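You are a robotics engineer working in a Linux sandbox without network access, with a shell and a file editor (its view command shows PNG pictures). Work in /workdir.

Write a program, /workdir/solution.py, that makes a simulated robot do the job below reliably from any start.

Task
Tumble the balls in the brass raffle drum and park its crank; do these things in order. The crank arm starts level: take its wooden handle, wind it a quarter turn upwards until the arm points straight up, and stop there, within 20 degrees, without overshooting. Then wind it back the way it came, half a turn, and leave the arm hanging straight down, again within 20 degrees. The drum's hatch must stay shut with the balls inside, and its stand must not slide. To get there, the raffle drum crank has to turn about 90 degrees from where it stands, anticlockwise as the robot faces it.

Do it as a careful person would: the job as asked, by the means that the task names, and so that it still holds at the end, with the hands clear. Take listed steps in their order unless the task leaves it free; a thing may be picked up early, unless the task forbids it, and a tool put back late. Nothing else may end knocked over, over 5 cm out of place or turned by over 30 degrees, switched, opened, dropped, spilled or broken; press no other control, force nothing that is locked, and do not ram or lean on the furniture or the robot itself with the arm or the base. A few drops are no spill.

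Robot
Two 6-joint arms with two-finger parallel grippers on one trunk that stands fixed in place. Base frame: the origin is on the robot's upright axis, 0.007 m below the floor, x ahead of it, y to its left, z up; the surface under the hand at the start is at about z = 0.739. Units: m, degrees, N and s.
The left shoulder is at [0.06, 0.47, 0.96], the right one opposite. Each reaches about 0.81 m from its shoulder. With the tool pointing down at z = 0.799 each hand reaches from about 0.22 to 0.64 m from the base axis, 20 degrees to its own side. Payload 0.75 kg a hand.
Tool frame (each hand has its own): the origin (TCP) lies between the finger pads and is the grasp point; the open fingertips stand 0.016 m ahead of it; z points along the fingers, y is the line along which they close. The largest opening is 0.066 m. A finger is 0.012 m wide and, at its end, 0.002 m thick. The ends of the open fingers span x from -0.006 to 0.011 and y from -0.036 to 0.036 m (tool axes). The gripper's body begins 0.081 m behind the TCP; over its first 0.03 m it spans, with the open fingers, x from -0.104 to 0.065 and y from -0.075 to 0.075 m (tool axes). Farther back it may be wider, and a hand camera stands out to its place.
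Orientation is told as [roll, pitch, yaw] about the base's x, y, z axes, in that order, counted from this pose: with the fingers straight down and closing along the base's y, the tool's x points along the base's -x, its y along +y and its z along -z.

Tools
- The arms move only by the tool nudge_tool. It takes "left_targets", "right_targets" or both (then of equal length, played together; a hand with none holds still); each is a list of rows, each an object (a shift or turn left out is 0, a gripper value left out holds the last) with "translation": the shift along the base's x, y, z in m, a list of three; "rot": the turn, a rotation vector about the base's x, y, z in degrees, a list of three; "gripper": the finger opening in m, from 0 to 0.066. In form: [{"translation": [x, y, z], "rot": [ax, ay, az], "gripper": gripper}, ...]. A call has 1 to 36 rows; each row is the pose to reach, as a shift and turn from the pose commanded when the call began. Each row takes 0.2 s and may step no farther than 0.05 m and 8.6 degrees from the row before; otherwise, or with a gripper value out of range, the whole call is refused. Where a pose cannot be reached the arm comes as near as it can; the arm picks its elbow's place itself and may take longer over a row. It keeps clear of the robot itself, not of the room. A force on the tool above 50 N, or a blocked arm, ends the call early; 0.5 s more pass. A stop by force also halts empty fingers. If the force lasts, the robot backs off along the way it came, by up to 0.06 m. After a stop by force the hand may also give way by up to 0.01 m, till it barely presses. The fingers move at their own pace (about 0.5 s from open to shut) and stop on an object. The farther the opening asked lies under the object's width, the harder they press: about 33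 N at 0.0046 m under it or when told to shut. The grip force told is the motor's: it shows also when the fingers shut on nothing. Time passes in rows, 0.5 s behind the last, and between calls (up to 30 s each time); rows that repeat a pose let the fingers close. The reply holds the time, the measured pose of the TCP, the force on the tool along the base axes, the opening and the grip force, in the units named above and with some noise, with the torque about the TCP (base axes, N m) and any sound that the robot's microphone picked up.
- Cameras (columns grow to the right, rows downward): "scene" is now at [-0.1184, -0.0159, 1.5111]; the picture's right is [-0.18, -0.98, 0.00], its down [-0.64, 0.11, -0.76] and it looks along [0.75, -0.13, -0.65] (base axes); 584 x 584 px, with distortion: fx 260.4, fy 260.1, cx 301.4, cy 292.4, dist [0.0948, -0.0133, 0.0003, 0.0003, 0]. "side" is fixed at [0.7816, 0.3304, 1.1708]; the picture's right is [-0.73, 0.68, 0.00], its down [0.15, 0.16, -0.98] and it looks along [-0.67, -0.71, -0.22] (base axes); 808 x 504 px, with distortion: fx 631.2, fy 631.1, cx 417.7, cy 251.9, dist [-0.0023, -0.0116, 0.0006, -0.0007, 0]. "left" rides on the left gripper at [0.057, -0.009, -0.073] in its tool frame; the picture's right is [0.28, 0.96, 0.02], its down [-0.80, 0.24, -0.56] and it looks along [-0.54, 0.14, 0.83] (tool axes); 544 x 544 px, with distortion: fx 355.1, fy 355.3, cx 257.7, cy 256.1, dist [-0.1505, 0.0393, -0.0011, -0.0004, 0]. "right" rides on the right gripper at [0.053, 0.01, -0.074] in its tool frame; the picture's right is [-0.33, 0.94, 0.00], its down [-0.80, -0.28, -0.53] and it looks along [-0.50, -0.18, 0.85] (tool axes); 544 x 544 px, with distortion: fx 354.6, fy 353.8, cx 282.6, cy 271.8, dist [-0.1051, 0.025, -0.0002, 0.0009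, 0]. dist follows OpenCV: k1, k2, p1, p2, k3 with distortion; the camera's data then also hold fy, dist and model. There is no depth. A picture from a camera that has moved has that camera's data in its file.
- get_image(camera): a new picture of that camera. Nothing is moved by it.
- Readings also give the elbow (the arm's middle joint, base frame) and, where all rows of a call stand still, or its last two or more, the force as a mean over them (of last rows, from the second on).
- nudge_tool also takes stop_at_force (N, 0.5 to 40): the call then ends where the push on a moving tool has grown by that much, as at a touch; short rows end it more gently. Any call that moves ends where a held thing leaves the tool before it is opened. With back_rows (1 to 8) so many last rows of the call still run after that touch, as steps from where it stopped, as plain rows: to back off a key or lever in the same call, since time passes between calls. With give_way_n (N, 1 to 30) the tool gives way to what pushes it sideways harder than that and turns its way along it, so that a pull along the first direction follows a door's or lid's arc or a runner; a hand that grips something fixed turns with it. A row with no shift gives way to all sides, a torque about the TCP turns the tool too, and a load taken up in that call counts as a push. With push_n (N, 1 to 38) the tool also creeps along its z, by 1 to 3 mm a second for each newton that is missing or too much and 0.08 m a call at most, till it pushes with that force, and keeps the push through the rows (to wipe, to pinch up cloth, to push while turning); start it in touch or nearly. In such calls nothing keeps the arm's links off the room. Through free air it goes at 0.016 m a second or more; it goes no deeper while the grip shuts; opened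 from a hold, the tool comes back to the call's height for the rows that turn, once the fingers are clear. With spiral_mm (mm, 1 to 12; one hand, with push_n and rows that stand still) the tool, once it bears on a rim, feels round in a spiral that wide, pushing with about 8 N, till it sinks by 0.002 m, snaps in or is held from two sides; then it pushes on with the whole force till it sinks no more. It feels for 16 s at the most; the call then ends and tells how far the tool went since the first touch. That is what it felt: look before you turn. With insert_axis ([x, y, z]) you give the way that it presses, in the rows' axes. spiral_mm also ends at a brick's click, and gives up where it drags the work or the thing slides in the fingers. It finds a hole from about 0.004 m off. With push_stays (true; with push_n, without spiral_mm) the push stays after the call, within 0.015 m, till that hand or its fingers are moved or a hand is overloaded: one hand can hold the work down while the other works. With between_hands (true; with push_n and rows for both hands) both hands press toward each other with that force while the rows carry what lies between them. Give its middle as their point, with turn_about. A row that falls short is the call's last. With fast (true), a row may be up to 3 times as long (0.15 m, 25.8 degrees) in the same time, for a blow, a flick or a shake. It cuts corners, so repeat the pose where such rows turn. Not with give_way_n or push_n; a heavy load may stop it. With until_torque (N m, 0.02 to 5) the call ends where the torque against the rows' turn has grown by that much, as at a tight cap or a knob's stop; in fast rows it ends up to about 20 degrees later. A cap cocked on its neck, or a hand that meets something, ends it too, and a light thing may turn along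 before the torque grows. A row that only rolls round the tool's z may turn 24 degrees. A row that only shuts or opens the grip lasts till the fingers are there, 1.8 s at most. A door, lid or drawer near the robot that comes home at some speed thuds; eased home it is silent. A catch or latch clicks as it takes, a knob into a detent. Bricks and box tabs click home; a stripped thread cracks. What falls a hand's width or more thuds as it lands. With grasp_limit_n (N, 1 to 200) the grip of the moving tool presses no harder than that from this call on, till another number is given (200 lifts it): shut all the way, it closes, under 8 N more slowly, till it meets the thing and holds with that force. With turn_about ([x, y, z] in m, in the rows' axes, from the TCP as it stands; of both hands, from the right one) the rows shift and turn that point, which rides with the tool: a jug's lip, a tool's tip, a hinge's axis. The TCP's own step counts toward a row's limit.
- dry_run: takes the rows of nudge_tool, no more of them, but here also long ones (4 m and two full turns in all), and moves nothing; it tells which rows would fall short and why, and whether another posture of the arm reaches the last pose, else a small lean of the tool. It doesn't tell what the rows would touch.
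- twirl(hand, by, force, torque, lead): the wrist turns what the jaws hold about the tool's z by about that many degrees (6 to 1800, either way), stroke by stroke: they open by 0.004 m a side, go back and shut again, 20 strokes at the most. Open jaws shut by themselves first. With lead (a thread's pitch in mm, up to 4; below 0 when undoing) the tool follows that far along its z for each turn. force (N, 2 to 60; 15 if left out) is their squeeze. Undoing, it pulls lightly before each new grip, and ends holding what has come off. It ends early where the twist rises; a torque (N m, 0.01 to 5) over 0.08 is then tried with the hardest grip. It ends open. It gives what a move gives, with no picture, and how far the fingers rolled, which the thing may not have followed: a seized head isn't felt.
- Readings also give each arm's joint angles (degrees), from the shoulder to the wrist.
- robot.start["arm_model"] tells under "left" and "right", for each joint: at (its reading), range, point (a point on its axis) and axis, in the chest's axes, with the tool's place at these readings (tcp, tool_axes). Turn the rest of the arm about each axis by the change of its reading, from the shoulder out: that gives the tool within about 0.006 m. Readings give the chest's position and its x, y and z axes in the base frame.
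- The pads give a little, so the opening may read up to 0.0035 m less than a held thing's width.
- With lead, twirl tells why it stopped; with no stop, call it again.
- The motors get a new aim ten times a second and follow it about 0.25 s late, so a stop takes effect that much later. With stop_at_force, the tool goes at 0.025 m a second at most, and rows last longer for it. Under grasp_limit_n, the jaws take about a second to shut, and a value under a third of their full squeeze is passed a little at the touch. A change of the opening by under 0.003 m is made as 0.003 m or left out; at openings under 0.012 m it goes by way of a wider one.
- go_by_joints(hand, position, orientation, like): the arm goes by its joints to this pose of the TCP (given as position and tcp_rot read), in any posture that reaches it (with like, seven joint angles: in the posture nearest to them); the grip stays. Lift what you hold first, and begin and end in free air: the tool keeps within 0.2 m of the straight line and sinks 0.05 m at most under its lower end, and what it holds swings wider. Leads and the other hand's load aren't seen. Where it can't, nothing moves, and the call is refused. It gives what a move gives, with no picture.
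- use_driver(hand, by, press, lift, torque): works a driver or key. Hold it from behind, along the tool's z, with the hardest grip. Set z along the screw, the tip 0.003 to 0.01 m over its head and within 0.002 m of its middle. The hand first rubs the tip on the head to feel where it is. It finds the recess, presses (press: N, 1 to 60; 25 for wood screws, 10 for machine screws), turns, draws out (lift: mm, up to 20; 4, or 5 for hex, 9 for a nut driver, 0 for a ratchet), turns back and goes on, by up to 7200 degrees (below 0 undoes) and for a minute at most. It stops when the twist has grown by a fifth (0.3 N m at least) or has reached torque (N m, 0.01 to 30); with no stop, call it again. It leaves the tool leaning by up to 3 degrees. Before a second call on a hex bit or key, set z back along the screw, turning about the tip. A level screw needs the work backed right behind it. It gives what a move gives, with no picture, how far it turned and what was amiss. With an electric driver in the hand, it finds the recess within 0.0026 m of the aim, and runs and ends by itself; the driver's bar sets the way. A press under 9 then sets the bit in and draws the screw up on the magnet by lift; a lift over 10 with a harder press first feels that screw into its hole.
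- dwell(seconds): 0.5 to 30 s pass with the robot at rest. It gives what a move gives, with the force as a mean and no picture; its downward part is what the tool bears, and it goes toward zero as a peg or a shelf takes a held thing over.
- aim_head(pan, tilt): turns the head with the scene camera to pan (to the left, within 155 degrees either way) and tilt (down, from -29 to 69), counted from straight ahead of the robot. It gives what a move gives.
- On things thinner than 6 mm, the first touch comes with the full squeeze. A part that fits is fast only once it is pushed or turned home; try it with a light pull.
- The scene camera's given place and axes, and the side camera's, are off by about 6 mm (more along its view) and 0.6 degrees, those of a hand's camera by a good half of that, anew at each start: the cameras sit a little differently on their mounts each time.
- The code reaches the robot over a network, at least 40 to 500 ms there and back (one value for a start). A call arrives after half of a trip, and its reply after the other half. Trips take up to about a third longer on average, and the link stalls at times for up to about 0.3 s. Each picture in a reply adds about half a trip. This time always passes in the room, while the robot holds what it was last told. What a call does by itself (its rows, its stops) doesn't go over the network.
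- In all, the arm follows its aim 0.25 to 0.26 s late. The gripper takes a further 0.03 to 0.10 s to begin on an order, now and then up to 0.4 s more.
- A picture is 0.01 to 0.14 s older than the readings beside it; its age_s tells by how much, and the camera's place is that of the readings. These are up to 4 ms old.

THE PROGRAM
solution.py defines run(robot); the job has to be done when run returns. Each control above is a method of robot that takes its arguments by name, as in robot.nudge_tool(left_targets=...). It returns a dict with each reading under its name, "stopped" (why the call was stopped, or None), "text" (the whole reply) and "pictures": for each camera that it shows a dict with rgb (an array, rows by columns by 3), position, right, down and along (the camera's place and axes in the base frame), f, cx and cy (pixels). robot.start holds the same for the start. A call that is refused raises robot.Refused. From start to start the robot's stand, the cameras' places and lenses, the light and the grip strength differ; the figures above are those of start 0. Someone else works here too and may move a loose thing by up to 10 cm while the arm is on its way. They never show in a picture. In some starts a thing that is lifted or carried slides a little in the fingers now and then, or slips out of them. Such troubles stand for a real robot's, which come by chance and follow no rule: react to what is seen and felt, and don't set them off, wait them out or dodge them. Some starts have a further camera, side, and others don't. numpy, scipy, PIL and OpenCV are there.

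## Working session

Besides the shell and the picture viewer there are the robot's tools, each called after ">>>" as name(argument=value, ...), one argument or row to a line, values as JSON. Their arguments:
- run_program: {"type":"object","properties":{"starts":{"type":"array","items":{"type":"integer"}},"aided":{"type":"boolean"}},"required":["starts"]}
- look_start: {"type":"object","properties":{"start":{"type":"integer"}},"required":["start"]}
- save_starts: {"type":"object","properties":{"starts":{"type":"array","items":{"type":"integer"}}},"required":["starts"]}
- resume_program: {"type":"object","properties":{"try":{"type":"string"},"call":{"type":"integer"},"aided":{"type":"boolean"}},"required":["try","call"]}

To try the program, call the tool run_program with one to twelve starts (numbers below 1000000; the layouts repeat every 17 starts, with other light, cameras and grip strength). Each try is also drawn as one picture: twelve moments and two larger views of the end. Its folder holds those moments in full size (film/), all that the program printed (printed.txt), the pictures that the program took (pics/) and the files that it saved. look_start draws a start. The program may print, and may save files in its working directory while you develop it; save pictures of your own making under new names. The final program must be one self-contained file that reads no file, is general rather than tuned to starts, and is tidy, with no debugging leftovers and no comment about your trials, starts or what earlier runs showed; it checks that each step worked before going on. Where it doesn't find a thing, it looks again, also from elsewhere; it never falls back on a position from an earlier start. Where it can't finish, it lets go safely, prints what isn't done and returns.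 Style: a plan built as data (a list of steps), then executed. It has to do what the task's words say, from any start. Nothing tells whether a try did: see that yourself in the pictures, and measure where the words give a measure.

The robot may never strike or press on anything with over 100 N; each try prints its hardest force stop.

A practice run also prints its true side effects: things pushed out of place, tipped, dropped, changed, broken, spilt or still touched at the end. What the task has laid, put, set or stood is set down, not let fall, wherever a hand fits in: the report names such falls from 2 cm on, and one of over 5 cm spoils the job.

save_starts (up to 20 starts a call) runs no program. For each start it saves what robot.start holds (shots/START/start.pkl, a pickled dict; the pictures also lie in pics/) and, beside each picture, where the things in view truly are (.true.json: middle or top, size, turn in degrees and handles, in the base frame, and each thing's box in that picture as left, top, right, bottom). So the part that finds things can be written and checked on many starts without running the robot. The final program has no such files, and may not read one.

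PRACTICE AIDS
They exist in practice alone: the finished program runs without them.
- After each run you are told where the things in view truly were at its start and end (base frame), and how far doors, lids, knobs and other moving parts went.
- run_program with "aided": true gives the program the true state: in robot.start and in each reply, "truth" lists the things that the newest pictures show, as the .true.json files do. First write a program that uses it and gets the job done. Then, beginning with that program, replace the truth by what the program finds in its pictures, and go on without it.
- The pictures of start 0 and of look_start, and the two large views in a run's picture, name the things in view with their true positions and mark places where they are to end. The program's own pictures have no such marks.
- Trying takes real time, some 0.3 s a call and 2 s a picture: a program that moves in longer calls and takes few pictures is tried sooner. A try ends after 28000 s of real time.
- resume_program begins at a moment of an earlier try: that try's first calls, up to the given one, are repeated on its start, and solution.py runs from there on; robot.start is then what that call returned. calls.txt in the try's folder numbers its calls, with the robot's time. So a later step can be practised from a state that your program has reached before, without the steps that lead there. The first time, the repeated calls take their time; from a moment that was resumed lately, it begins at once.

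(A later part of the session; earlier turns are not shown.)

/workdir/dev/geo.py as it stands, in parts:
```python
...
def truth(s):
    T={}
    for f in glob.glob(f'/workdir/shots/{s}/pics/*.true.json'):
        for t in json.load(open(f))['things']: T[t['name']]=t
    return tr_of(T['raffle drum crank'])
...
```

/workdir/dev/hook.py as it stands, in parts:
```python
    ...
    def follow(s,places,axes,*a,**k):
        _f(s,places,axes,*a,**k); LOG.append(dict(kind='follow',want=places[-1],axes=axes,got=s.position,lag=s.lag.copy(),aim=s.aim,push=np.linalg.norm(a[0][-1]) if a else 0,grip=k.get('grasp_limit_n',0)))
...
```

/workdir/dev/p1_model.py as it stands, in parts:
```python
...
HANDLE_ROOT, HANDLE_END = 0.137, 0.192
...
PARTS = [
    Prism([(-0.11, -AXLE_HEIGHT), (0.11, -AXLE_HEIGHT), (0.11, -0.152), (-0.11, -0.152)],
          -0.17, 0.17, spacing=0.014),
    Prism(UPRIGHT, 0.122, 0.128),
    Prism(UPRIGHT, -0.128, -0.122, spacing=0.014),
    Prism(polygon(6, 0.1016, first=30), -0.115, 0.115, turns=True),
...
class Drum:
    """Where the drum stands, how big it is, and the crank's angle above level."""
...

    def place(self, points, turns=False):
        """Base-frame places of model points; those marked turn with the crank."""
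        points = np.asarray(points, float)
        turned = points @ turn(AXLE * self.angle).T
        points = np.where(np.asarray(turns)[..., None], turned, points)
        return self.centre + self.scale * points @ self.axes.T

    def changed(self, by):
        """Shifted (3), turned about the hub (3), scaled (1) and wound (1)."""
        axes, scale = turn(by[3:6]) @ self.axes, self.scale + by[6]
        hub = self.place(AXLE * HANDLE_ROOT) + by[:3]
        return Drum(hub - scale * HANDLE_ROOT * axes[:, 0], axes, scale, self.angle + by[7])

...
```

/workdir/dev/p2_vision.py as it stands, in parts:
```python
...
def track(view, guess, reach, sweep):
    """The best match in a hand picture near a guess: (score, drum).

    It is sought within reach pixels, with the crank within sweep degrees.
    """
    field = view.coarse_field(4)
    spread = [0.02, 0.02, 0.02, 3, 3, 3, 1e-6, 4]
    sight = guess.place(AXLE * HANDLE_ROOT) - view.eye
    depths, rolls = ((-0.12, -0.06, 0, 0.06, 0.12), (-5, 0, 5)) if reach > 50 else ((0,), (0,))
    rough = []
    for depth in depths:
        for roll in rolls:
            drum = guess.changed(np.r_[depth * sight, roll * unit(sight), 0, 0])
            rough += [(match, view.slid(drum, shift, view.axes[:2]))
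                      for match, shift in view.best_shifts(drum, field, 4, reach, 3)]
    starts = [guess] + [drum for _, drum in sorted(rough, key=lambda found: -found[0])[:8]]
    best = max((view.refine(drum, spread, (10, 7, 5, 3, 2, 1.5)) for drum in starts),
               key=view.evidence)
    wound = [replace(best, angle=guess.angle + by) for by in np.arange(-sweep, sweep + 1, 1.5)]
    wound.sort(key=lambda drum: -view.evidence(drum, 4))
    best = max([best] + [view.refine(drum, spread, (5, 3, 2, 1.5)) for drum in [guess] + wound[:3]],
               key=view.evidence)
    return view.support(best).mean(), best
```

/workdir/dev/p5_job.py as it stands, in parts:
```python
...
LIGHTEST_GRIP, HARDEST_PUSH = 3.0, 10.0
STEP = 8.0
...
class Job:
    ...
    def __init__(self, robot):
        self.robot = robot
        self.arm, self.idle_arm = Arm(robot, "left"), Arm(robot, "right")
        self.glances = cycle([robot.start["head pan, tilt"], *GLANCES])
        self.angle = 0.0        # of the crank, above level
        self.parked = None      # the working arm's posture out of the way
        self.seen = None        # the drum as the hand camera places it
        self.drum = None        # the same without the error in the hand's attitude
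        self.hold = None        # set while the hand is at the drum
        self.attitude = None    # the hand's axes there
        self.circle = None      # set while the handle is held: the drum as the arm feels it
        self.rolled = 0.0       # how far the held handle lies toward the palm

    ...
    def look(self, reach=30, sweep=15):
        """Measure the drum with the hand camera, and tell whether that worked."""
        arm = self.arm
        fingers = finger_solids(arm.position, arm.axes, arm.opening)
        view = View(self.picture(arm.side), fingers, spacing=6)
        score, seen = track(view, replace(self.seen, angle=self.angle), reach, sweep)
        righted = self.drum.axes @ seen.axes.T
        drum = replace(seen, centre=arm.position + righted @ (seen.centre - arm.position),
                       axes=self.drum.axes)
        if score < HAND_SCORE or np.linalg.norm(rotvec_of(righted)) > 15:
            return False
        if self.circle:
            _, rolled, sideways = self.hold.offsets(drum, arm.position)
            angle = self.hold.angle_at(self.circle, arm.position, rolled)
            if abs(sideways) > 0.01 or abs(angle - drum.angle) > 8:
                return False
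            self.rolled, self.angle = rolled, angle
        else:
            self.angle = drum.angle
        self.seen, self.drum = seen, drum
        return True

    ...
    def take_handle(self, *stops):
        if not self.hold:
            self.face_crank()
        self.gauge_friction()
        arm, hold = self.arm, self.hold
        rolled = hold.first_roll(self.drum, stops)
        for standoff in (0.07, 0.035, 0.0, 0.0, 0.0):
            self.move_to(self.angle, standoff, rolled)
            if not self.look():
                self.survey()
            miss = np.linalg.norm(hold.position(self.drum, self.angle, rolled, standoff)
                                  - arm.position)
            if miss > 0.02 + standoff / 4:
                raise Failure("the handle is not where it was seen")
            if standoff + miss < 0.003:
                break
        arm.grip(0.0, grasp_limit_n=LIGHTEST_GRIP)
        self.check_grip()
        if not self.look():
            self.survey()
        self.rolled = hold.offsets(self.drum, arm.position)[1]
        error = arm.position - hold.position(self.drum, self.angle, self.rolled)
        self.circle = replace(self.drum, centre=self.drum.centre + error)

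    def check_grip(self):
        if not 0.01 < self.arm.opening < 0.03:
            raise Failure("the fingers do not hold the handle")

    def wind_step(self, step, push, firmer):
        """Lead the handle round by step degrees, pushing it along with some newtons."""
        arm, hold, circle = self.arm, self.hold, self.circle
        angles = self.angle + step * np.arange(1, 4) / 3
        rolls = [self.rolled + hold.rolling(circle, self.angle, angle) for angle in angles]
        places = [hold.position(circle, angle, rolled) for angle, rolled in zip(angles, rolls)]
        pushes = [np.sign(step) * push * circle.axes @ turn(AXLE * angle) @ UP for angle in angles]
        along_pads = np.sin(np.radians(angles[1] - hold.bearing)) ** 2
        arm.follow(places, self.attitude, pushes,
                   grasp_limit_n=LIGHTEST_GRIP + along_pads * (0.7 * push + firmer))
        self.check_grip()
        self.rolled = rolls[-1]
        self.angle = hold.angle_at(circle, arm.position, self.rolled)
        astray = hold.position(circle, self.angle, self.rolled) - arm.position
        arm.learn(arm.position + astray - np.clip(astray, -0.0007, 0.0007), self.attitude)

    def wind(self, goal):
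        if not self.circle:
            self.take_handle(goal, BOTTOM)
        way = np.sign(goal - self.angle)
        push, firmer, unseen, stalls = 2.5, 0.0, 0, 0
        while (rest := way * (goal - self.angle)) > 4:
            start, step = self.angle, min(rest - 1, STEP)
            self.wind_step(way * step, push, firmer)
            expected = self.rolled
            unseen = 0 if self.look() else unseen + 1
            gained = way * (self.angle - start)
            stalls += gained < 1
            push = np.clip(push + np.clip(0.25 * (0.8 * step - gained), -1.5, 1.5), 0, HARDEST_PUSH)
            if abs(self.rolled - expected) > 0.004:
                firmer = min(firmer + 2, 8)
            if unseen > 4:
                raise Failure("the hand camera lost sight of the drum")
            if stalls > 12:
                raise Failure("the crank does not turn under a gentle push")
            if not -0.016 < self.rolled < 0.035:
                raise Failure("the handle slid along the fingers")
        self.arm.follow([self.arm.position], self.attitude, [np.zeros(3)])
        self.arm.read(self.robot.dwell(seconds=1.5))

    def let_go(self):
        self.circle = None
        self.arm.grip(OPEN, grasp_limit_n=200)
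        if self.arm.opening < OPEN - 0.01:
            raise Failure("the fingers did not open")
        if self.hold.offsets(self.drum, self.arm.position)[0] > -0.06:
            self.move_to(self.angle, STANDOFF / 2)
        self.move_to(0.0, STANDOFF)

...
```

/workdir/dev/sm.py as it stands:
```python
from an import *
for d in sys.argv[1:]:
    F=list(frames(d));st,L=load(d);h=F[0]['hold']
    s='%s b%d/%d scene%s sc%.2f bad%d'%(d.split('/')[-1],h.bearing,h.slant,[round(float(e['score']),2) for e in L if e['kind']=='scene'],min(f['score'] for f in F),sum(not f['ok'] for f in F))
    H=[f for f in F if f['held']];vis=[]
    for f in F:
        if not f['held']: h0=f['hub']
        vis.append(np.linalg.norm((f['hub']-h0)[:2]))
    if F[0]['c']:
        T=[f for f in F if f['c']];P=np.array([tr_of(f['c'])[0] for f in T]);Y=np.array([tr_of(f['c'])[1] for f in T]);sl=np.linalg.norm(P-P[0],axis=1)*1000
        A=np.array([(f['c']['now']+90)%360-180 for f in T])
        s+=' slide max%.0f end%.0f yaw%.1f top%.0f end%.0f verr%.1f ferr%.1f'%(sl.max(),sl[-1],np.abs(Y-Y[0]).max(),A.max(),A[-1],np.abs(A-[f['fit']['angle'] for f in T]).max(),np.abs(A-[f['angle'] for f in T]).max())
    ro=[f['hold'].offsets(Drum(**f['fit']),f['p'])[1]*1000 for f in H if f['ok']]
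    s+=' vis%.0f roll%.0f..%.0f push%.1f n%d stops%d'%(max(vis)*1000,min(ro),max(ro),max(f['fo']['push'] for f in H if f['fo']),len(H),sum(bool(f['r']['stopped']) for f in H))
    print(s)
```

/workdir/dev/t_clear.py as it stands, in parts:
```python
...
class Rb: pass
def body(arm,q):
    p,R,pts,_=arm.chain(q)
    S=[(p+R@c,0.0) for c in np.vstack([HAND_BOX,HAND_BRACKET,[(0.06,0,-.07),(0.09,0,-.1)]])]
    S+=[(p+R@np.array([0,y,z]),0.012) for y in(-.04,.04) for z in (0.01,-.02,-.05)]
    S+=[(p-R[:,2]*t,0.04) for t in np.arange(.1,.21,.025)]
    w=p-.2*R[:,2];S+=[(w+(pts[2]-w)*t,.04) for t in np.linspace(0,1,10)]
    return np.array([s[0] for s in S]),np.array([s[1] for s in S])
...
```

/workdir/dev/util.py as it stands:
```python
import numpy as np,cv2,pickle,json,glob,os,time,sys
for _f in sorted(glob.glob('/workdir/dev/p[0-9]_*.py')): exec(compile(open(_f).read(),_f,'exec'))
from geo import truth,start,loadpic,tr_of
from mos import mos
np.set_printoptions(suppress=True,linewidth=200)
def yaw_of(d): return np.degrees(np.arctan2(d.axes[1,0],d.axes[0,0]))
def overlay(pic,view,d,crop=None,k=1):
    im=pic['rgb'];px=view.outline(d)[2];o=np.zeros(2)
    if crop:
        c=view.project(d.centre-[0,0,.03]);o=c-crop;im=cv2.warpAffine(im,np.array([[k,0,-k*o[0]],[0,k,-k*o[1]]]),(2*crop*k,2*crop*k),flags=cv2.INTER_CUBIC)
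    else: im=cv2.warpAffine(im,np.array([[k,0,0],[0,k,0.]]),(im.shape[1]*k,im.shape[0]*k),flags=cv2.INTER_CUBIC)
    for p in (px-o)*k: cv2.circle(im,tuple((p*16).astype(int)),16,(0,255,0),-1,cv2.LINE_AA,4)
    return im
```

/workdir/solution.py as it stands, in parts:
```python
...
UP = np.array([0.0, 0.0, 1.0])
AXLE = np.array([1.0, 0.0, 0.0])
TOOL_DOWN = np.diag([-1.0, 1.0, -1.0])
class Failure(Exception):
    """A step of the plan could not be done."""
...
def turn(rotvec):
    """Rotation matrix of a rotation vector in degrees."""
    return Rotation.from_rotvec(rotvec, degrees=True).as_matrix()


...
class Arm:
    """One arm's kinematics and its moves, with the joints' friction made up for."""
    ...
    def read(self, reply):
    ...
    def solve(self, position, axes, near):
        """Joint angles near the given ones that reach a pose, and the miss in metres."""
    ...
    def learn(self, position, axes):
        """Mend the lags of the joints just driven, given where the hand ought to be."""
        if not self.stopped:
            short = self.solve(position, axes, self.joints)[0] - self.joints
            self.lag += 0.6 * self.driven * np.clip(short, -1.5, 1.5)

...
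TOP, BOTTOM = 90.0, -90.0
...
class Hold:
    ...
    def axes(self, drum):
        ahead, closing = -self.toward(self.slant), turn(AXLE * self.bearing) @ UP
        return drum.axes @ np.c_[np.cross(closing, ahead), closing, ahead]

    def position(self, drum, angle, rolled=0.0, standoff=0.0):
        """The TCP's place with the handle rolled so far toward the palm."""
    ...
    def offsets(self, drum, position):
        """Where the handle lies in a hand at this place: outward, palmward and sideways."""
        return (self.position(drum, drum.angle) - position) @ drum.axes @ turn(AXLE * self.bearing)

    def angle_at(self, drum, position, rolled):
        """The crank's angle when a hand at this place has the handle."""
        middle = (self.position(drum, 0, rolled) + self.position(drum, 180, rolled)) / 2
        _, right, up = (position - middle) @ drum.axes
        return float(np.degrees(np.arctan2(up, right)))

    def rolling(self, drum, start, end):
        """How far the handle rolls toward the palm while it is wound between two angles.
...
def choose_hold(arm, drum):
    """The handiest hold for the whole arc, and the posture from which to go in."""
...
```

>>> run_program(
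  starts=[16,2,6,10],
  aided=true,
)

```text
start 16: the program ran to its end; ended at 114 s after 109 calls; force stops 0; side effects: none; picture: runs/009_start16/film.png
truly, at the start (base frame, m): raffle drum crank middle [0.659, -0.028, 0.884], turned to 89.8 degrees (shut 0.0, open 360.0); die middle [0.477, -0.184, 0.73], turned -136.0 degrees; die middle [0.502, -0.251, 0.73], turned 100.0 degrees
truly, at the end (base frame, m): raffle drum crank middle [0.67, -0.027, 0.873], turned to 2.2 degrees (shut 0.0, open 360.0); raffle ball middle [0.661, 0.053, 0.823], turned 109.0 degrees; raffle ball middle [0.699, 0.056, 0.822], turned -90.0 degrees; raffle ball middle [0.663, 0.015, 0.823], turned 135.0 degrees; raffle ball middle [0.701, 0.015, 0.822], turned 81.0 degrees; raffle ball middle [0.666, -0.027, 0.823], turned 12.0 degrees; raffle drum hatch middle [0.675, -0.033, 0.971], turned to -0.0 degrees (shut 0.0, open 115.0); raffle ball middle [0.703, -0.022, 0.822], turned 148.0 degrees; raffle drum middle [0.67, -0.033, 0.808], turned 93.0 degrees; raffle ball middle [0.706, -0.082, 0.822], turned 36.0 degrees; raffle ball middle [0.708, -0.119, 0.822], turned -125.0 degrees
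truly, parts that move: raffle drum crank turns from 0 (shut) to 360 (open) degrees: 89.8 at the start, 2.2 to 176.5 on the way, 2.2 at the end; raffle drum hatch turns from 0 (shut) to 115 (open) degrees: 0 at the start, 0 to 0.3 on the way, -0 at the end
Done: move the hands out of the way (crank at +0 degrees from level).
Done: find the crank (crank at -1 degrees from level).
Done: take the wooden handle (crank at +0 degrees from level).
Done: wind the crank straight up (crank at +88 degrees from level).
Done: wind the crank back to hang straight down (crank at -88 degrees from level).
Done: leave the crank parked, with the hand clear (crank at -88 degrees from level).

start 2: the program ran to its end; ended at 137 s after 115 calls; force stops 0; side effects: none; picture: runs/009_start2/film.png
truly, at the start (base frame, m): raffle drum crank middle [0.461, -0.154, 0.869], turned to 89.8 degrees (shut 0.0, open 360.0); raffle ball middle [0.46, -0.093, 0.801], turned 100.0 degrees; raffle ball middle [0.491, -0.088, 0.818], turned 100.0 degrees; raffle ball middle [0.469, -0.137, 0.8], turned 100.0 degrees; raffle ball middle [0.5, -0.131, 0.818], turned 100.0 degrees; raffle drum hatch middle [0.555, -0.145, 0.868], turned to 0.0 degrees (shut 0.0, open 115.0); raffle ball middle [0.477, -0.181, 0.8], turned 100.0 degrees; raffle ball middle [0.507, -0.175, 0.818], turned 100.0 degrees; raffle ball middle [0.484, -0.224, 0.8], turned 100.0 degrees; raffle ball middle [0.515, -0.219, 0.818], turned 100.0 degrees; raffle drum middle [0.473, -0.159, 0.795], turned 100.0 degrees; die middle [0.329, -0.278, 0.72], turned -109.0 degrees; die middle [0.334, -0.365, 0.72], turned 180.0 degrees; die middle [0.386, -0.383, 0.72], turned 96.0 degrees; die middle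 [0.315, -0.415, 0.72], turned 93.0 degrees
truly, at the end (base frame, m): raffle drum crank middle [0.471, -0.152, 0.858], turned to 1.3 degrees (shut 0.0, open 360.0); raffle ball middle [0.456, -0.075, 0.809], turned 124.0 degrees; raffle ball middle [0.491, -0.07, 0.808], turned 112.0 degrees; raffle ball middle [0.462, -0.111, 0.809], turned -24.0 degrees; raffle ball middle [0.497, -0.106, 0.808], turned 74.0 degrees; raffle drum hatch middle [0.476, -0.158, 0.952], turned to -0.0 degrees (shut 0.0, open 115.0); raffle ball middle [0.487, -0.14, 0.809], turned 147.0 degrees; raffle ball middle [0.508, -0.169, 0.808], turned 99.0 degrees; raffle drum middle [0.473, -0.158, 0.795], turned 100.0 degrees; raffle ball middle [0.514, -0.205, 0.808], turned 173.0 degrees; raffle ball middle [0.504, -0.239, 0.809], turned 163.0 degrees; die middle [0.329, -0.278, 0.72], turned -109.0 degrees; dice cup middle [0.333, -0.545, 0.754], turned 39.0 degrees
truly, parts that move: raffle drum crank turns from 0 (shut) to 360 (open) degrees: 89.8 at the start, 1.3 to 177.5 on the way, 1.3 at the end; raffle drum hatch turns from 0 (shut) to 115 (open) degrees: 0 at the start, 0 to 0.2 on the way, -0 at the end
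Done: move the hands out of the way (crank at +0 degrees from level).
Done: find the crank (crank at -0 degrees from level).
Done: take the wooden handle (crank at +2 degrees from level).
Done: wind the crank straight up (crank at +88 degrees from level).
Done: wind the crank back to hang straight down (crank at -89 degrees from level).
Done: leave the crank parked, with the hand clear (crank at -88 degrees from level).

start 6: the program ran to its end; ended at 128 s after 117 calls; force stops 0; side effects: none; picture: runs/009_start6/film.png
truly, at the start (base frame, m): raffle drum crank middle [0.598, 0.186, 0.992], turned to 89.8 degrees (shut 0.0, open 360.0); raffle ball middle [0.604, 0.256, 0.911], turned 96.0 degrees; raffle ball middle [0.636, 0.259, 0.93], turned 96.0 degrees; raffle ball middle [0.609, 0.205, 0.911], turned 96.0 degrees
truly, at the end (base frame, m): raffle drum crank middle [0.61, 0.187, 0.98], turned to 2.4 degrees (shut 0.0, open 360.0); raffle ball middle [0.638, 0.282, 0.92], turned -46.0 degrees; raffle ball middle [0.653, 0.254, 0.939], turned -114.0 degrees; raffle ball middle [0.644, 0.223, 0.92], turned 74.0 degrees; raffle drum hatch middle [0.616, 0.181, 1.087], turned to -0.0 degrees (shut 0.0, open 115.0); raffle ball middle [0.657, 0.192, 0.936], turned -123.0 degrees; raffle drum middle [0.611, 0.18, 0.907], turned 96.0 degrees; raffle ball middle [0.651, 0.159, 0.92], turned 89.0 degrees; raffle ball middle [0.654, 0.122, 0.92], turned 109.0 degrees; raffle ball middle [0.674, 0.106, 0.948], turned -40.0 degrees; raffle ball middle [0.658, 0.085, 0.92], turned 157.0 degrees
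truly, parts that move: raffle drum crank turns from 0 (shut) to 360 (open) degrees: 89.8 at the start, 2.3 to 178.4 on the way, 2.4 at the end; raffle drum hatch turns from 0 (shut) to 115 (open) degrees: 0 at the start, 0 to 0.2 on the way, -0 at the end
Done: move the hands out of the way (crank at +0 degrees from level).
Done: find the crank (crank at +0 degrees from level).
Done: take the wooden handle (crank at +3 degrees from level).
Done: wind the crank straight up (crank at +88 degrees from level).
Done: wind the crank back to hang straight down (crank at -87 degrees from level).
Done: leave the crank parked, with the hand clear (crank at -88 degrees from level).

start 10: the program ran to its end; ended at 114 s after 113 calls; force stops 0; side effects: none; picture: runs/009_start10/film.png
truly, at the start (base frame, m): raffle drum crank middle [0.663, -0.107, 0.968], turned to 89.8 degrees (shut 0.0, open 360.0); die middle [0.499, -0.155, 0.802], turned 146.0 degrees; die middle [0.511, -0.227, 0.802], turned 175.0 degrees; raffle ball middle [0.641, -0.029, 0.91], turned 140.0 degrees
truly, at the end (base frame, m): raffle drum crank middle [0.671, -0.098, 0.956], turned to 1.0 degrees (shut 0.0, open 360.0); raffle ball middle [0.627, -0.012, 0.9], turned -91.0 degrees; die middle [0.499, -0.155, 0.802], turned 146.0 degrees; raffle ball middle [0.682, -0.036, 0.929], turned 33.0 degrees; raffle ball middle [0.686, -0.062, 0.9], turned 169.0 degrees; raffle drum hatch middle [0.678, -0.1, 1.061], turned to -0.0 degrees (shut 0.0, open 115.0); die middle [0.511, -0.227, 0.802], turned 175.0 degrees; raffle ball middle [0.715, -0.086, 0.9], turned 156.0 degrees; raffle drum middle [0.676, -0.103, 0.886], turned 140.0 degrees; raffle ball middle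 [0.741, -0.086, 0.929], turned -105.0 degrees; raffle ball middle [0.744, -0.111, 0.9], turned -74.0 degrees; dice cup middle [0.487, -0.496, 0.845], turned 83.0 degrees; die middle [0.567, -0.285, 0.802], turned 134.0 degrees; die middle [0.446, -0.378, 0.802], turned 40.0 degrees; raffle ball middle [0.774, -0.136, 0.9], turned 152.0 degrees; die middle [0.531, -0.346, 0.802], turned 146.0 degrees
truly, parts that move: raffle drum crank turns from 0 (shut) to 360 (open) degrees: 89.8 at the start, 0.6 to 177.8 on the way, 1 at the end; raffle drum hatch turns from 0 (shut) to 115 (open) degrees: 0 at the start, 0 to 0.2 on the way, -0 at the end
Done: move the hands out of the way (crank at +0 degrees from level).
Done: find the crank (crank at -0 degrees from level).
Done: take the wooden handle (crank at +1 degrees from level).
Done: wind the crank straight up (crank at +88 degrees from level).
Done: wind the crank back to hang straight down (crank at -88 degrees from level).
Done: leave the crank parked, with the hand clear (crank at -89 degrees from level).
```

```bash
cd /workdir/dev; export OMP_NUM_THREADS=1; python sm.py ../runs/009*
```

```text
009_start10 b35/35 scene[0.68] sc0.58 bad0 slide max0 end0 yaw0.0 top88 end-89 verr1.2 ferr1.4 vis4 roll1..30 push2.5 n41 stops1
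009_start16 b35/40 scene[0.63] sc0.68 bad0 slide max1 end1 yaw0.6 top86 end-88 verr0.7 ferr2.0 vis2 roll-3..18 push4.1 n39 stops2
009_start2 b95/40 scene[0.63] sc0.68 bad0 slide max1 end1 yaw0.0 top87 end-89 verr1.2 ferr1.2 vis5 roll2..30 push5.1 n42 stops2
009_start6 b5/45 scene[0.68] sc0.66 bad0 slide max0 end0 yaw0.0 top88 end-88 verr2.2 ferr1.6 vis2 roll-3..10 push4.2 n43 stops0
```

```bash
cd /workdir/dev; export OMP_NUM_THREADS=1; python an.py ../runs/009_start10 | cut -c1-3,15-35,55-150 | sed -n '5,100p' | awk 'NR%2==0'; python an.py ../runs/009_start2 | cut -c1-3,15-35,55-150 | sed -n '5,100p'| awk 'NR%2==0'
```

```text
 4   a  0.7 f  0.7 T  0.0 vis[0 0 0]       udn[3 2 2]        w20.0 
 6   a 18.0 f 17.2 T 18.0 vis[ 0  0 -1]    udn[3 2 2]        w20.3 miss[-1  0 -2]     F1.6 g4/3 
 8   a 30.7 f 29.9 T 31.0 vis[ 1  1 -1]    udn[3 2 2]        w20.0 miss[ 0 -1 -1]     F1.9 g4/3 
10   a 45.9 f 46.0 T 46.0 vis[ 1  1 -1]    udn[2 3 2]        w19.7 miss[ 1 -1 -2]     F1.0 g3/3 
12   a 57.5 f 57.3 T 57.0 vis[ 1  1 -2]    udn[2 3 2]        w20.0 miss[ 0  2 -3]     F1.0 g3/3 
14   a 69.5 f 70.1 T 70.0 vis[ 1  1 -2]    udn[3 4 2]        w19.4 miss[ 0  2 -3]     F1.0 g3/3 
16   a 81.2 f 81.8 T 81.0 vis[ 1  1 -2]    udn[3 5 1]        w19.4 miss[-1  1 -3]     F1.3 g3/3 
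18   a 74.9 f 75.1 T 75.0 vis[ 0  0 -2]    udn[4 5 1]        w19.4 miss[-1  4 -3]     F2.5 g4/4 
20   a 61.5 f 61.2 T 61.0 vis[ 1  0 -1]    udn[2 4 2]        w19.7 miss[ 0 -3  0]     F0.6 g4/3 
22   a 48.5 f 49.0 T 49.0 vis[ 1  1 -1]    udn[3 4 1]        w19.4 miss[ 0 -4  2]     F0.5 g4/3 
24   a 39.8 f 39.8 T 40.0 vis[ 1  0 -1]    udn[3 3 2]        w19.7 miss[ 0 -3  3]     F1.4 g4/3 
26   a 27.5 f 27.5 T 28.0 vis[1 0 0]       udn[4 3 2]        w19.7 miss[-1 -2  2]     F1.8 g5/3 
28   a 12.6 f 12.7 T 13.0 vis[0 0 0]       udn[3 5 2]        w19.4 miss[ 0 -1  0]     F1.6 g3/3 
30   a -4.8 f -4.5 T -4.0 vis[0 0 0]       udn[2 5 1]        w19.4 miss[ 1  0 -3]     F1.4 g2/3 
32   a-12.9 f-12.6 T-13.0 vis[0 0 0]       udn[2 6 2]        w19.1 miss[0 0 3]        F1.1 g2/3 
34   a-24.5 f-24.0 T-24.0 vis[ 1 -1  1]    udn[2 9 2]        w18.6 miss[0 0 1]        F1.8 g3/4 
36   a-38.9 f-38.2 T-39.0 vis[ 1 -1  1]    udn[ 1 12  2]     w17.7 miss[ 0 -1  0]     F1.8 g2/4 
38   a-52.8 f-51.2 T-52.0 vis[ 1 -2  2]    udn[ 2 15  2]     w17.1 miss[-1  1  2]     F1.3 g2/4 
40   a-64.5 f-63.2 T-64.0 vis[ 2 -2  2]    udn[ 1 22  2]     w15.7 miss[-1  2  3]     F1.6 g6/6 
42   a-79.2 f-78.0 T-78.0 vis[ 2 -2  3]    udn[ 2 25  2]     w14.8 miss[-2  1  3]     F1.3 g4/6 
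44   a-87.7 f-86.0 T-86.0 vis[ 1 -3  3]    udn[ 1 29  2]     w13.9 miss[-1  3  3]     F1.1 g6/5 
46   a-88.5 f-88.5 T-89.0 vis[0 0 0]       udn[-138 -135  -18]w65.8 miss[ 2 -1 -1]     F0.0 g0/0 
 4   a  1.8 f  1.8 T  1.0 vis[0 0 0]       udn[ 2  6 -5]     w17.4 
 6   a  8.0 f  8.4 T  8.0 vis[1 0 0]       udn[ 1  6 -4]     w17.1 miss[ 0  2 -8]     F2.9 g5/5 
 8   a 21.7 f 22.0 T 21.0 vis[1 0 0]       udn[ 1  6 -4]     w17.1 miss[ 0 -1  0]     F4.6 g5/6 
10   a 29.5 f 29.8 T 30.0 vis[1 0 0]       udn[ 2  5 -4]     w17.4 miss[-1  3 -5]     F4.3 g6/5 
12   a 46.6 f 47.0 T 47.0 vis[1 0 0]       udn[ 1  6 -4]     w17.4 miss[ 0  0 -2]     F4.3 g6/5 
14   a 64.1 f 64.4 T 64.0 vis[ 1  0 -1]    udn[ 1  4 -4]     w17.6 miss[ 0  1 -2]     F2.8 g4/4 
16   a 76.1 f 77.0 T 76.0 vis[ 1  0 -1]    udn[ 1  2 -5]     w17.9 miss[ 0  3 -1]     F2.6 g5/3 
18   a 86.7 f 87.7 T 87.0 vis[ 1  0 -1]    udn[ 1  2 -5]     w18.5 miss[-1  1 -1]     F3.0 g4/3 
20   a 69.2 f 69.9 T 69.0 vis[ 1  0 -1]    udn[ 1  4 -5]     w17.9 miss[ 0  0 -2]     F1.6 g2/3 
22   a 55.9 f 56.7 T 56.0 vis[1 0 0]       udn[ 2  5 -5]     w17.4 miss[ 0 -2  0]     F1.0 g3/3 
24   a 47.3 f 48.1 T 48.0 vis[1 0 0]       udn[ 1  6 -4]     w17.4 miss[ 1 -3  2]     F1.8 g3/4 
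26   a 37.5 f 38.3 T 38.0 vis[1 0 0]       udn[ 1  5 -5]     w17.1 miss[ 1 -3  3]     F2.4 g3/4 
28   a 24.2 f 24.2 T 24.0 vis[1 0 0]       udn[ 2  7 -4]     w16.8 miss[ 0 -1  1]     F2.8 g5/5 
30   a 10.7 f 11.0 T 10.0 vis[0 0 0]       udn[ 2 10 -5]     w16.2 miss[-1  0  1]     F2.7 g3/5 
32   a -4.5 f -4.7 T -5.0 vis[ 0 -1  0]    udn[ 2 14 -5]     w15.7 miss[-1  0  0]     F2.2 g3/5 
34   a-17.7 f-17.8 T-18.0 vis[ 0 -1  0]    udn[ 2 16 -5]     w15.1 miss[-1  0  1]     F1.9 g4/4 
36   a-31.5 f-30.8 T-31.0 vis[ 0 -2  1]    udn[ 1 18 -5]     w14.6 miss[-1  0  2]     F1.6 g3/4 
38   a-43.8 f-42.6 T-43.0 vis[ 0 -2  1]    udn[ 1 20 -4]     w14.3 miss[-1  1  3]     F1.7 g2/4 
40   a-54.7 f-53.7 T-54.0 vis[ 0 -2  1]    udn[ 1 22 -4]     w13.7 miss[-2  1  3]     F2.2 g2/3 
42   a-66.1 f-65.3 T-66.0 vis[ 0 -2  1]    udn[ 1 24 -5]     w13.4 miss[-2  2  2]     F2.4 g3/3  the held 
44   a-78.8 f-77.5 T-78.0 vis[ 1 -4  2]    udn[-1 27 -4]     w12.9 miss[-2  2  1]     F2.7 g2/3 
46   a-89.7 f-88.7 T-88.0 vis[ 1 -3  2]    udn[-2 30 -3]     w12.3 miss[0 0 1]        F2.3 g10/3 
```

View /workdir/runs/009_start10/film.png

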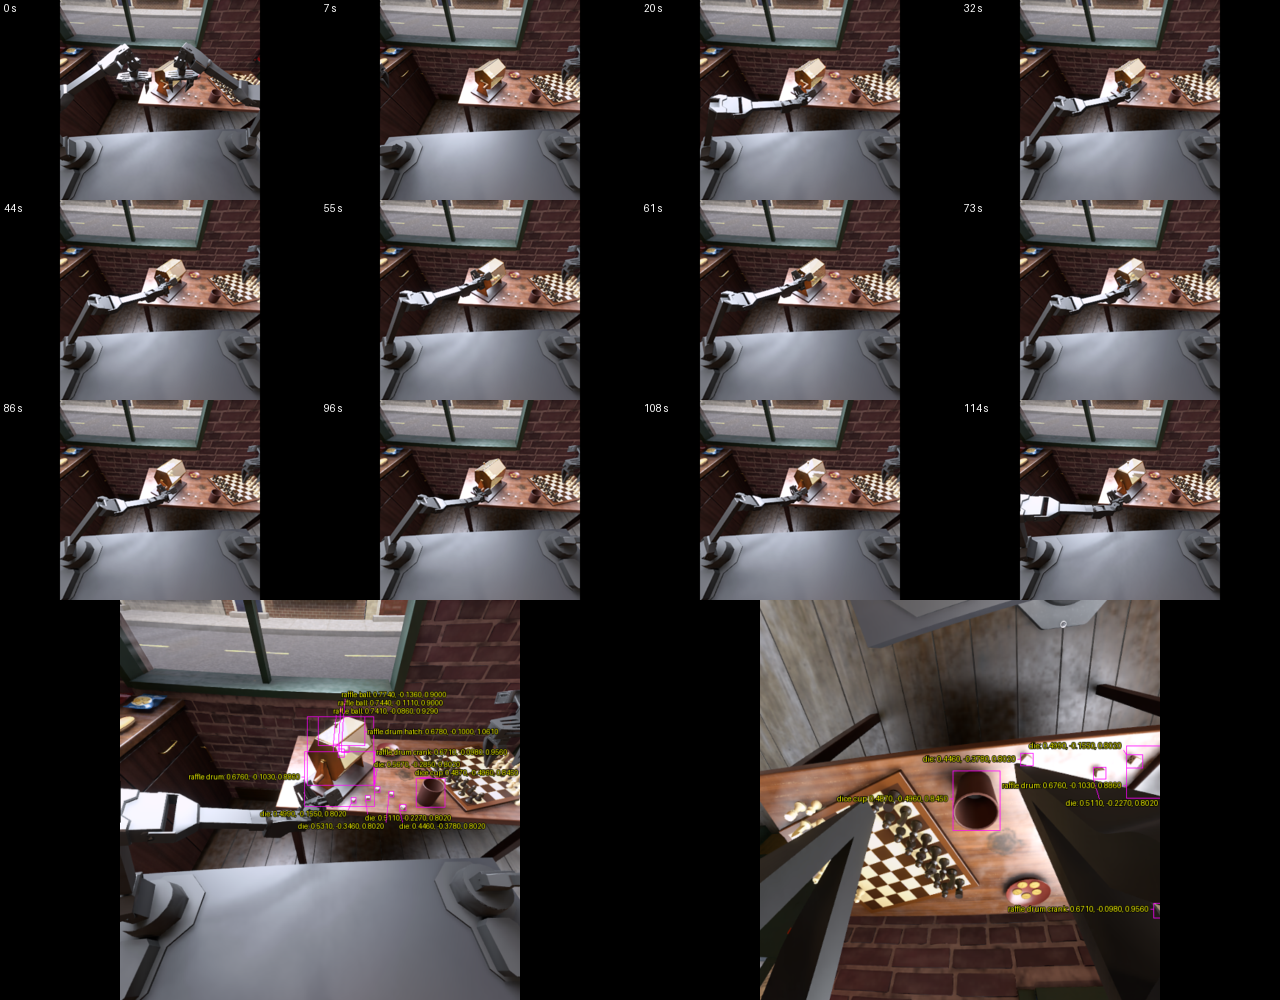

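```bash
cd /workdir/dev; export OMP_NUM_THREADS=1
python - <<'E'
s=open('p5_job.py').read()
a=s.index("        if self.circle:\n            _, rolled");b=s.index("        self.seen, self.drum = seen, drum")
s=s[:a]+'''        if self.circle:
            _, rolled, sideways = self.hold.offsets(drum, arm.position)
            if abs(sideways) > 0.011:
                return False
            self.rolled = rolled
        else:
            self.angle = drum.angle
'''+s[b:]
s=s.replace('''        self.circle = replace(self.drum, centre=self.drum.centre + error)
''','''        self.circle = replace(self.drum, centre=self.drum.centre + error)
        self.hub = self.drum.hub
''')
s=s.replace('''        self.rolled = 0.0 ''','''        self.hub = None         # where the crank's hub was when the handle was taken
        self.rolled = 0.0 ''')
a=s.index("    def wind_step");b=s.index("    def let_go")
s=s[:a]+'''    def wind_step(self, step, push, firmer):
        """Lead the handle round by step degrees; return how far it slipped in the fingers."""
        arm, hold, circle = self.arm, self.hold, self.circle
        shares = np.arange(1, 4) / 3
        angles = self.angle + step * shares
        rolls = [self.rolled + hold.rolling(circle, self.angle, angle) for angle in angles]
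        eased = rolls - shares * np.clip(0.12 * (self.rolled - 0.002), -0.0015, 0.0015)
        places = [hold.position(circle, angle, rolled) for angle, rolled in zip(angles, eased)]
        pushes = [np.sign(step) * push * circle.axes @ turn(AXLE * angle) @ UP for angle in angles]
        along_pads = np.sin(np.radians(angles[1] - hold.bearing)) ** 2
        arm.follow(places, self.attitude, pushes,
                   grasp_limit_n=LIGHTEST_GRIP + along_pads * (0.7 * push + firmer))
        self.check_grip()

        self.rolled = rolls[-1]
        self.angle = hold.angle_at(circle, arm.position, self.rolled)
        self.blind_steps = 0 if self.look() else self.blind_steps + 1
        self.angle = hold.angle_at(circle, arm.position, self.rolled)

        allowed = np.median([eased[-1], self.rolled, rolls[-1]])
        nearest = hold.position(circle, hold.angle_at(circle, arm.position, allowed), allowed)
        arm.learn(np.clip(arm.position, nearest - 0.0007, nearest + 0.0007), self.attitude)
        return abs(self.rolled - allowed)

    def check_winding(self):
        if self.blind_steps > 3:
            raise Failure("the hand camera lost sight of the drum")
        if np.linalg.norm((self.drum.hub - self.hub)[:2]) > 0.008:
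            raise Failure("the stand seems to be moving")
        if not -0.014 < self.rolled < 0.033:
            raise Failure("the handle slid along the fingers")

    def wind(self, goal):
        """Wind the crank to just short of an angle, and rest there."""
        if not self.circle:
            self.take_handle(goal, BOTTOM)
        way = np.sign(goal - self.angle)
        push, firmer, stalls, self.blind_steps = 2.0, 1.0, 0, 0
        while (rest := way * (goal - self.angle)) > 4:
            self.check_winding()
            start, step = self.angle, min(rest - 1, STEP)
            if self.wind_step(way * step, push, firmer) > 0.003:
                firmer = min(firmer + 2, 8)
            gained = way * (self.angle - start)
            push = np.clip(push + np.clip(0.25 * (0.8 * step - gained), -1.5, 1.5), 0, HARDEST_PUSH)
            stalls += gained < 1
            if stalls > 12:
                raise Failure("the crank does not turn under a gentle push")
        self.arm.follow([self.arm.position], self.attitude, [np.zeros(3)])
        self.arm.read(self.robot.dwell(seconds=1.5))

'''+s[b:]
s=s.replace('''toward the palm

    def park''','''toward the palm
        self.blind_steps = 0

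    def park''')
open('p5_job.py','w').write(s)
s=open('p1_model.py').read()
s=s.replace('''    def place(self''','''    @property
    def hub(self):
        return self.centre + self.scale * HANDLE_ROOT * self.axes[:, 0]

    def place(self''').replace("hub = self.place(AXLE * HANDLE_ROOT) + by[:3]\n        return Drum(hub - scale * HANDLE_ROOT * axes[:, 0], axes,","centre = self.hub + by[:3] - scale * HANDLE_ROOT * axes[:, 0]\n        return Drum(centre, axes,")
open('p1_model.py','w').write(s)
s=open('p2_vision.py').read()
s=s.replace("guess.place(AXLE * HANDLE_ROOT) - view.eye","guess.hub - view.eye")
open('p2_vision.py','w').write(s)
E
cat > t_swing.py <<'E'
exec(open('t_clear.py').read().split('for s in sorted')[0])
for s in range(17):
    r=Rb();r.start=start(s);arm=Arm(r,'left');p,yaw,k=truth(s);d=Drum(p,turn(UP*yaw),k)
    arm.joints=arm.solve(np.array([.28,.47,1.17]),TOOL_DOWN,arm.joints)[0]
    M=d.place(np.vstack([x.points for x in PARTS]))
    h,q=choose_hold(arm,d);o=[]
    for x in np.linspace(arm.joints,q,11):
        P,rr=body(arm,x);o.append((np.linalg.norm(P[:,None]-M,axis=2).min(1)-rr).min())
    print(s,np.round(np.array(o)*100).astype(int))
E
python t_swing.py; cat p?_*.py hook.py > ../solution.py
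```

```text
0 [57 53 48 43 37 31 24 18 15 10 10]
1 [48 45 43 39 35 29 23 17 12 11  9]
2 [51 46 41 36 32 28 23 19 15 12 10]
3 [57 53 49 44 39 33 27 21 17 10 10]
4 [44 41 37 32 28 22 16 10  7 11  9]
5 [30 28 25 22 18 15 13 11 10  9  9]
6 [26 23 22 24 24 22 18 14 12 11  9]
7 [52 48 44 38 33 27 22 16 14  8 10]
8 [50 47 45 43 40 36 31 25 20 13 10]
9 [25 21 20 21 22 21 19 18 14  9  9]
10 [49 45 41 36 31 26 21 17 12 10  9]
11 [41 38 34 31 27 23 19 17 15 13  9]
12 [50 48 47 45 41 36 29 21 14 12  9]
13 [29 23 17 15 16 13 10  9  9  7 10]
14 [26 24 21 18 15 13 11  9  9  9 10]
15 [48 45 43 41 37 32 26 19 13 12 10]
16 [48 44 41 38 34 30 25 21 18 13 10]
```

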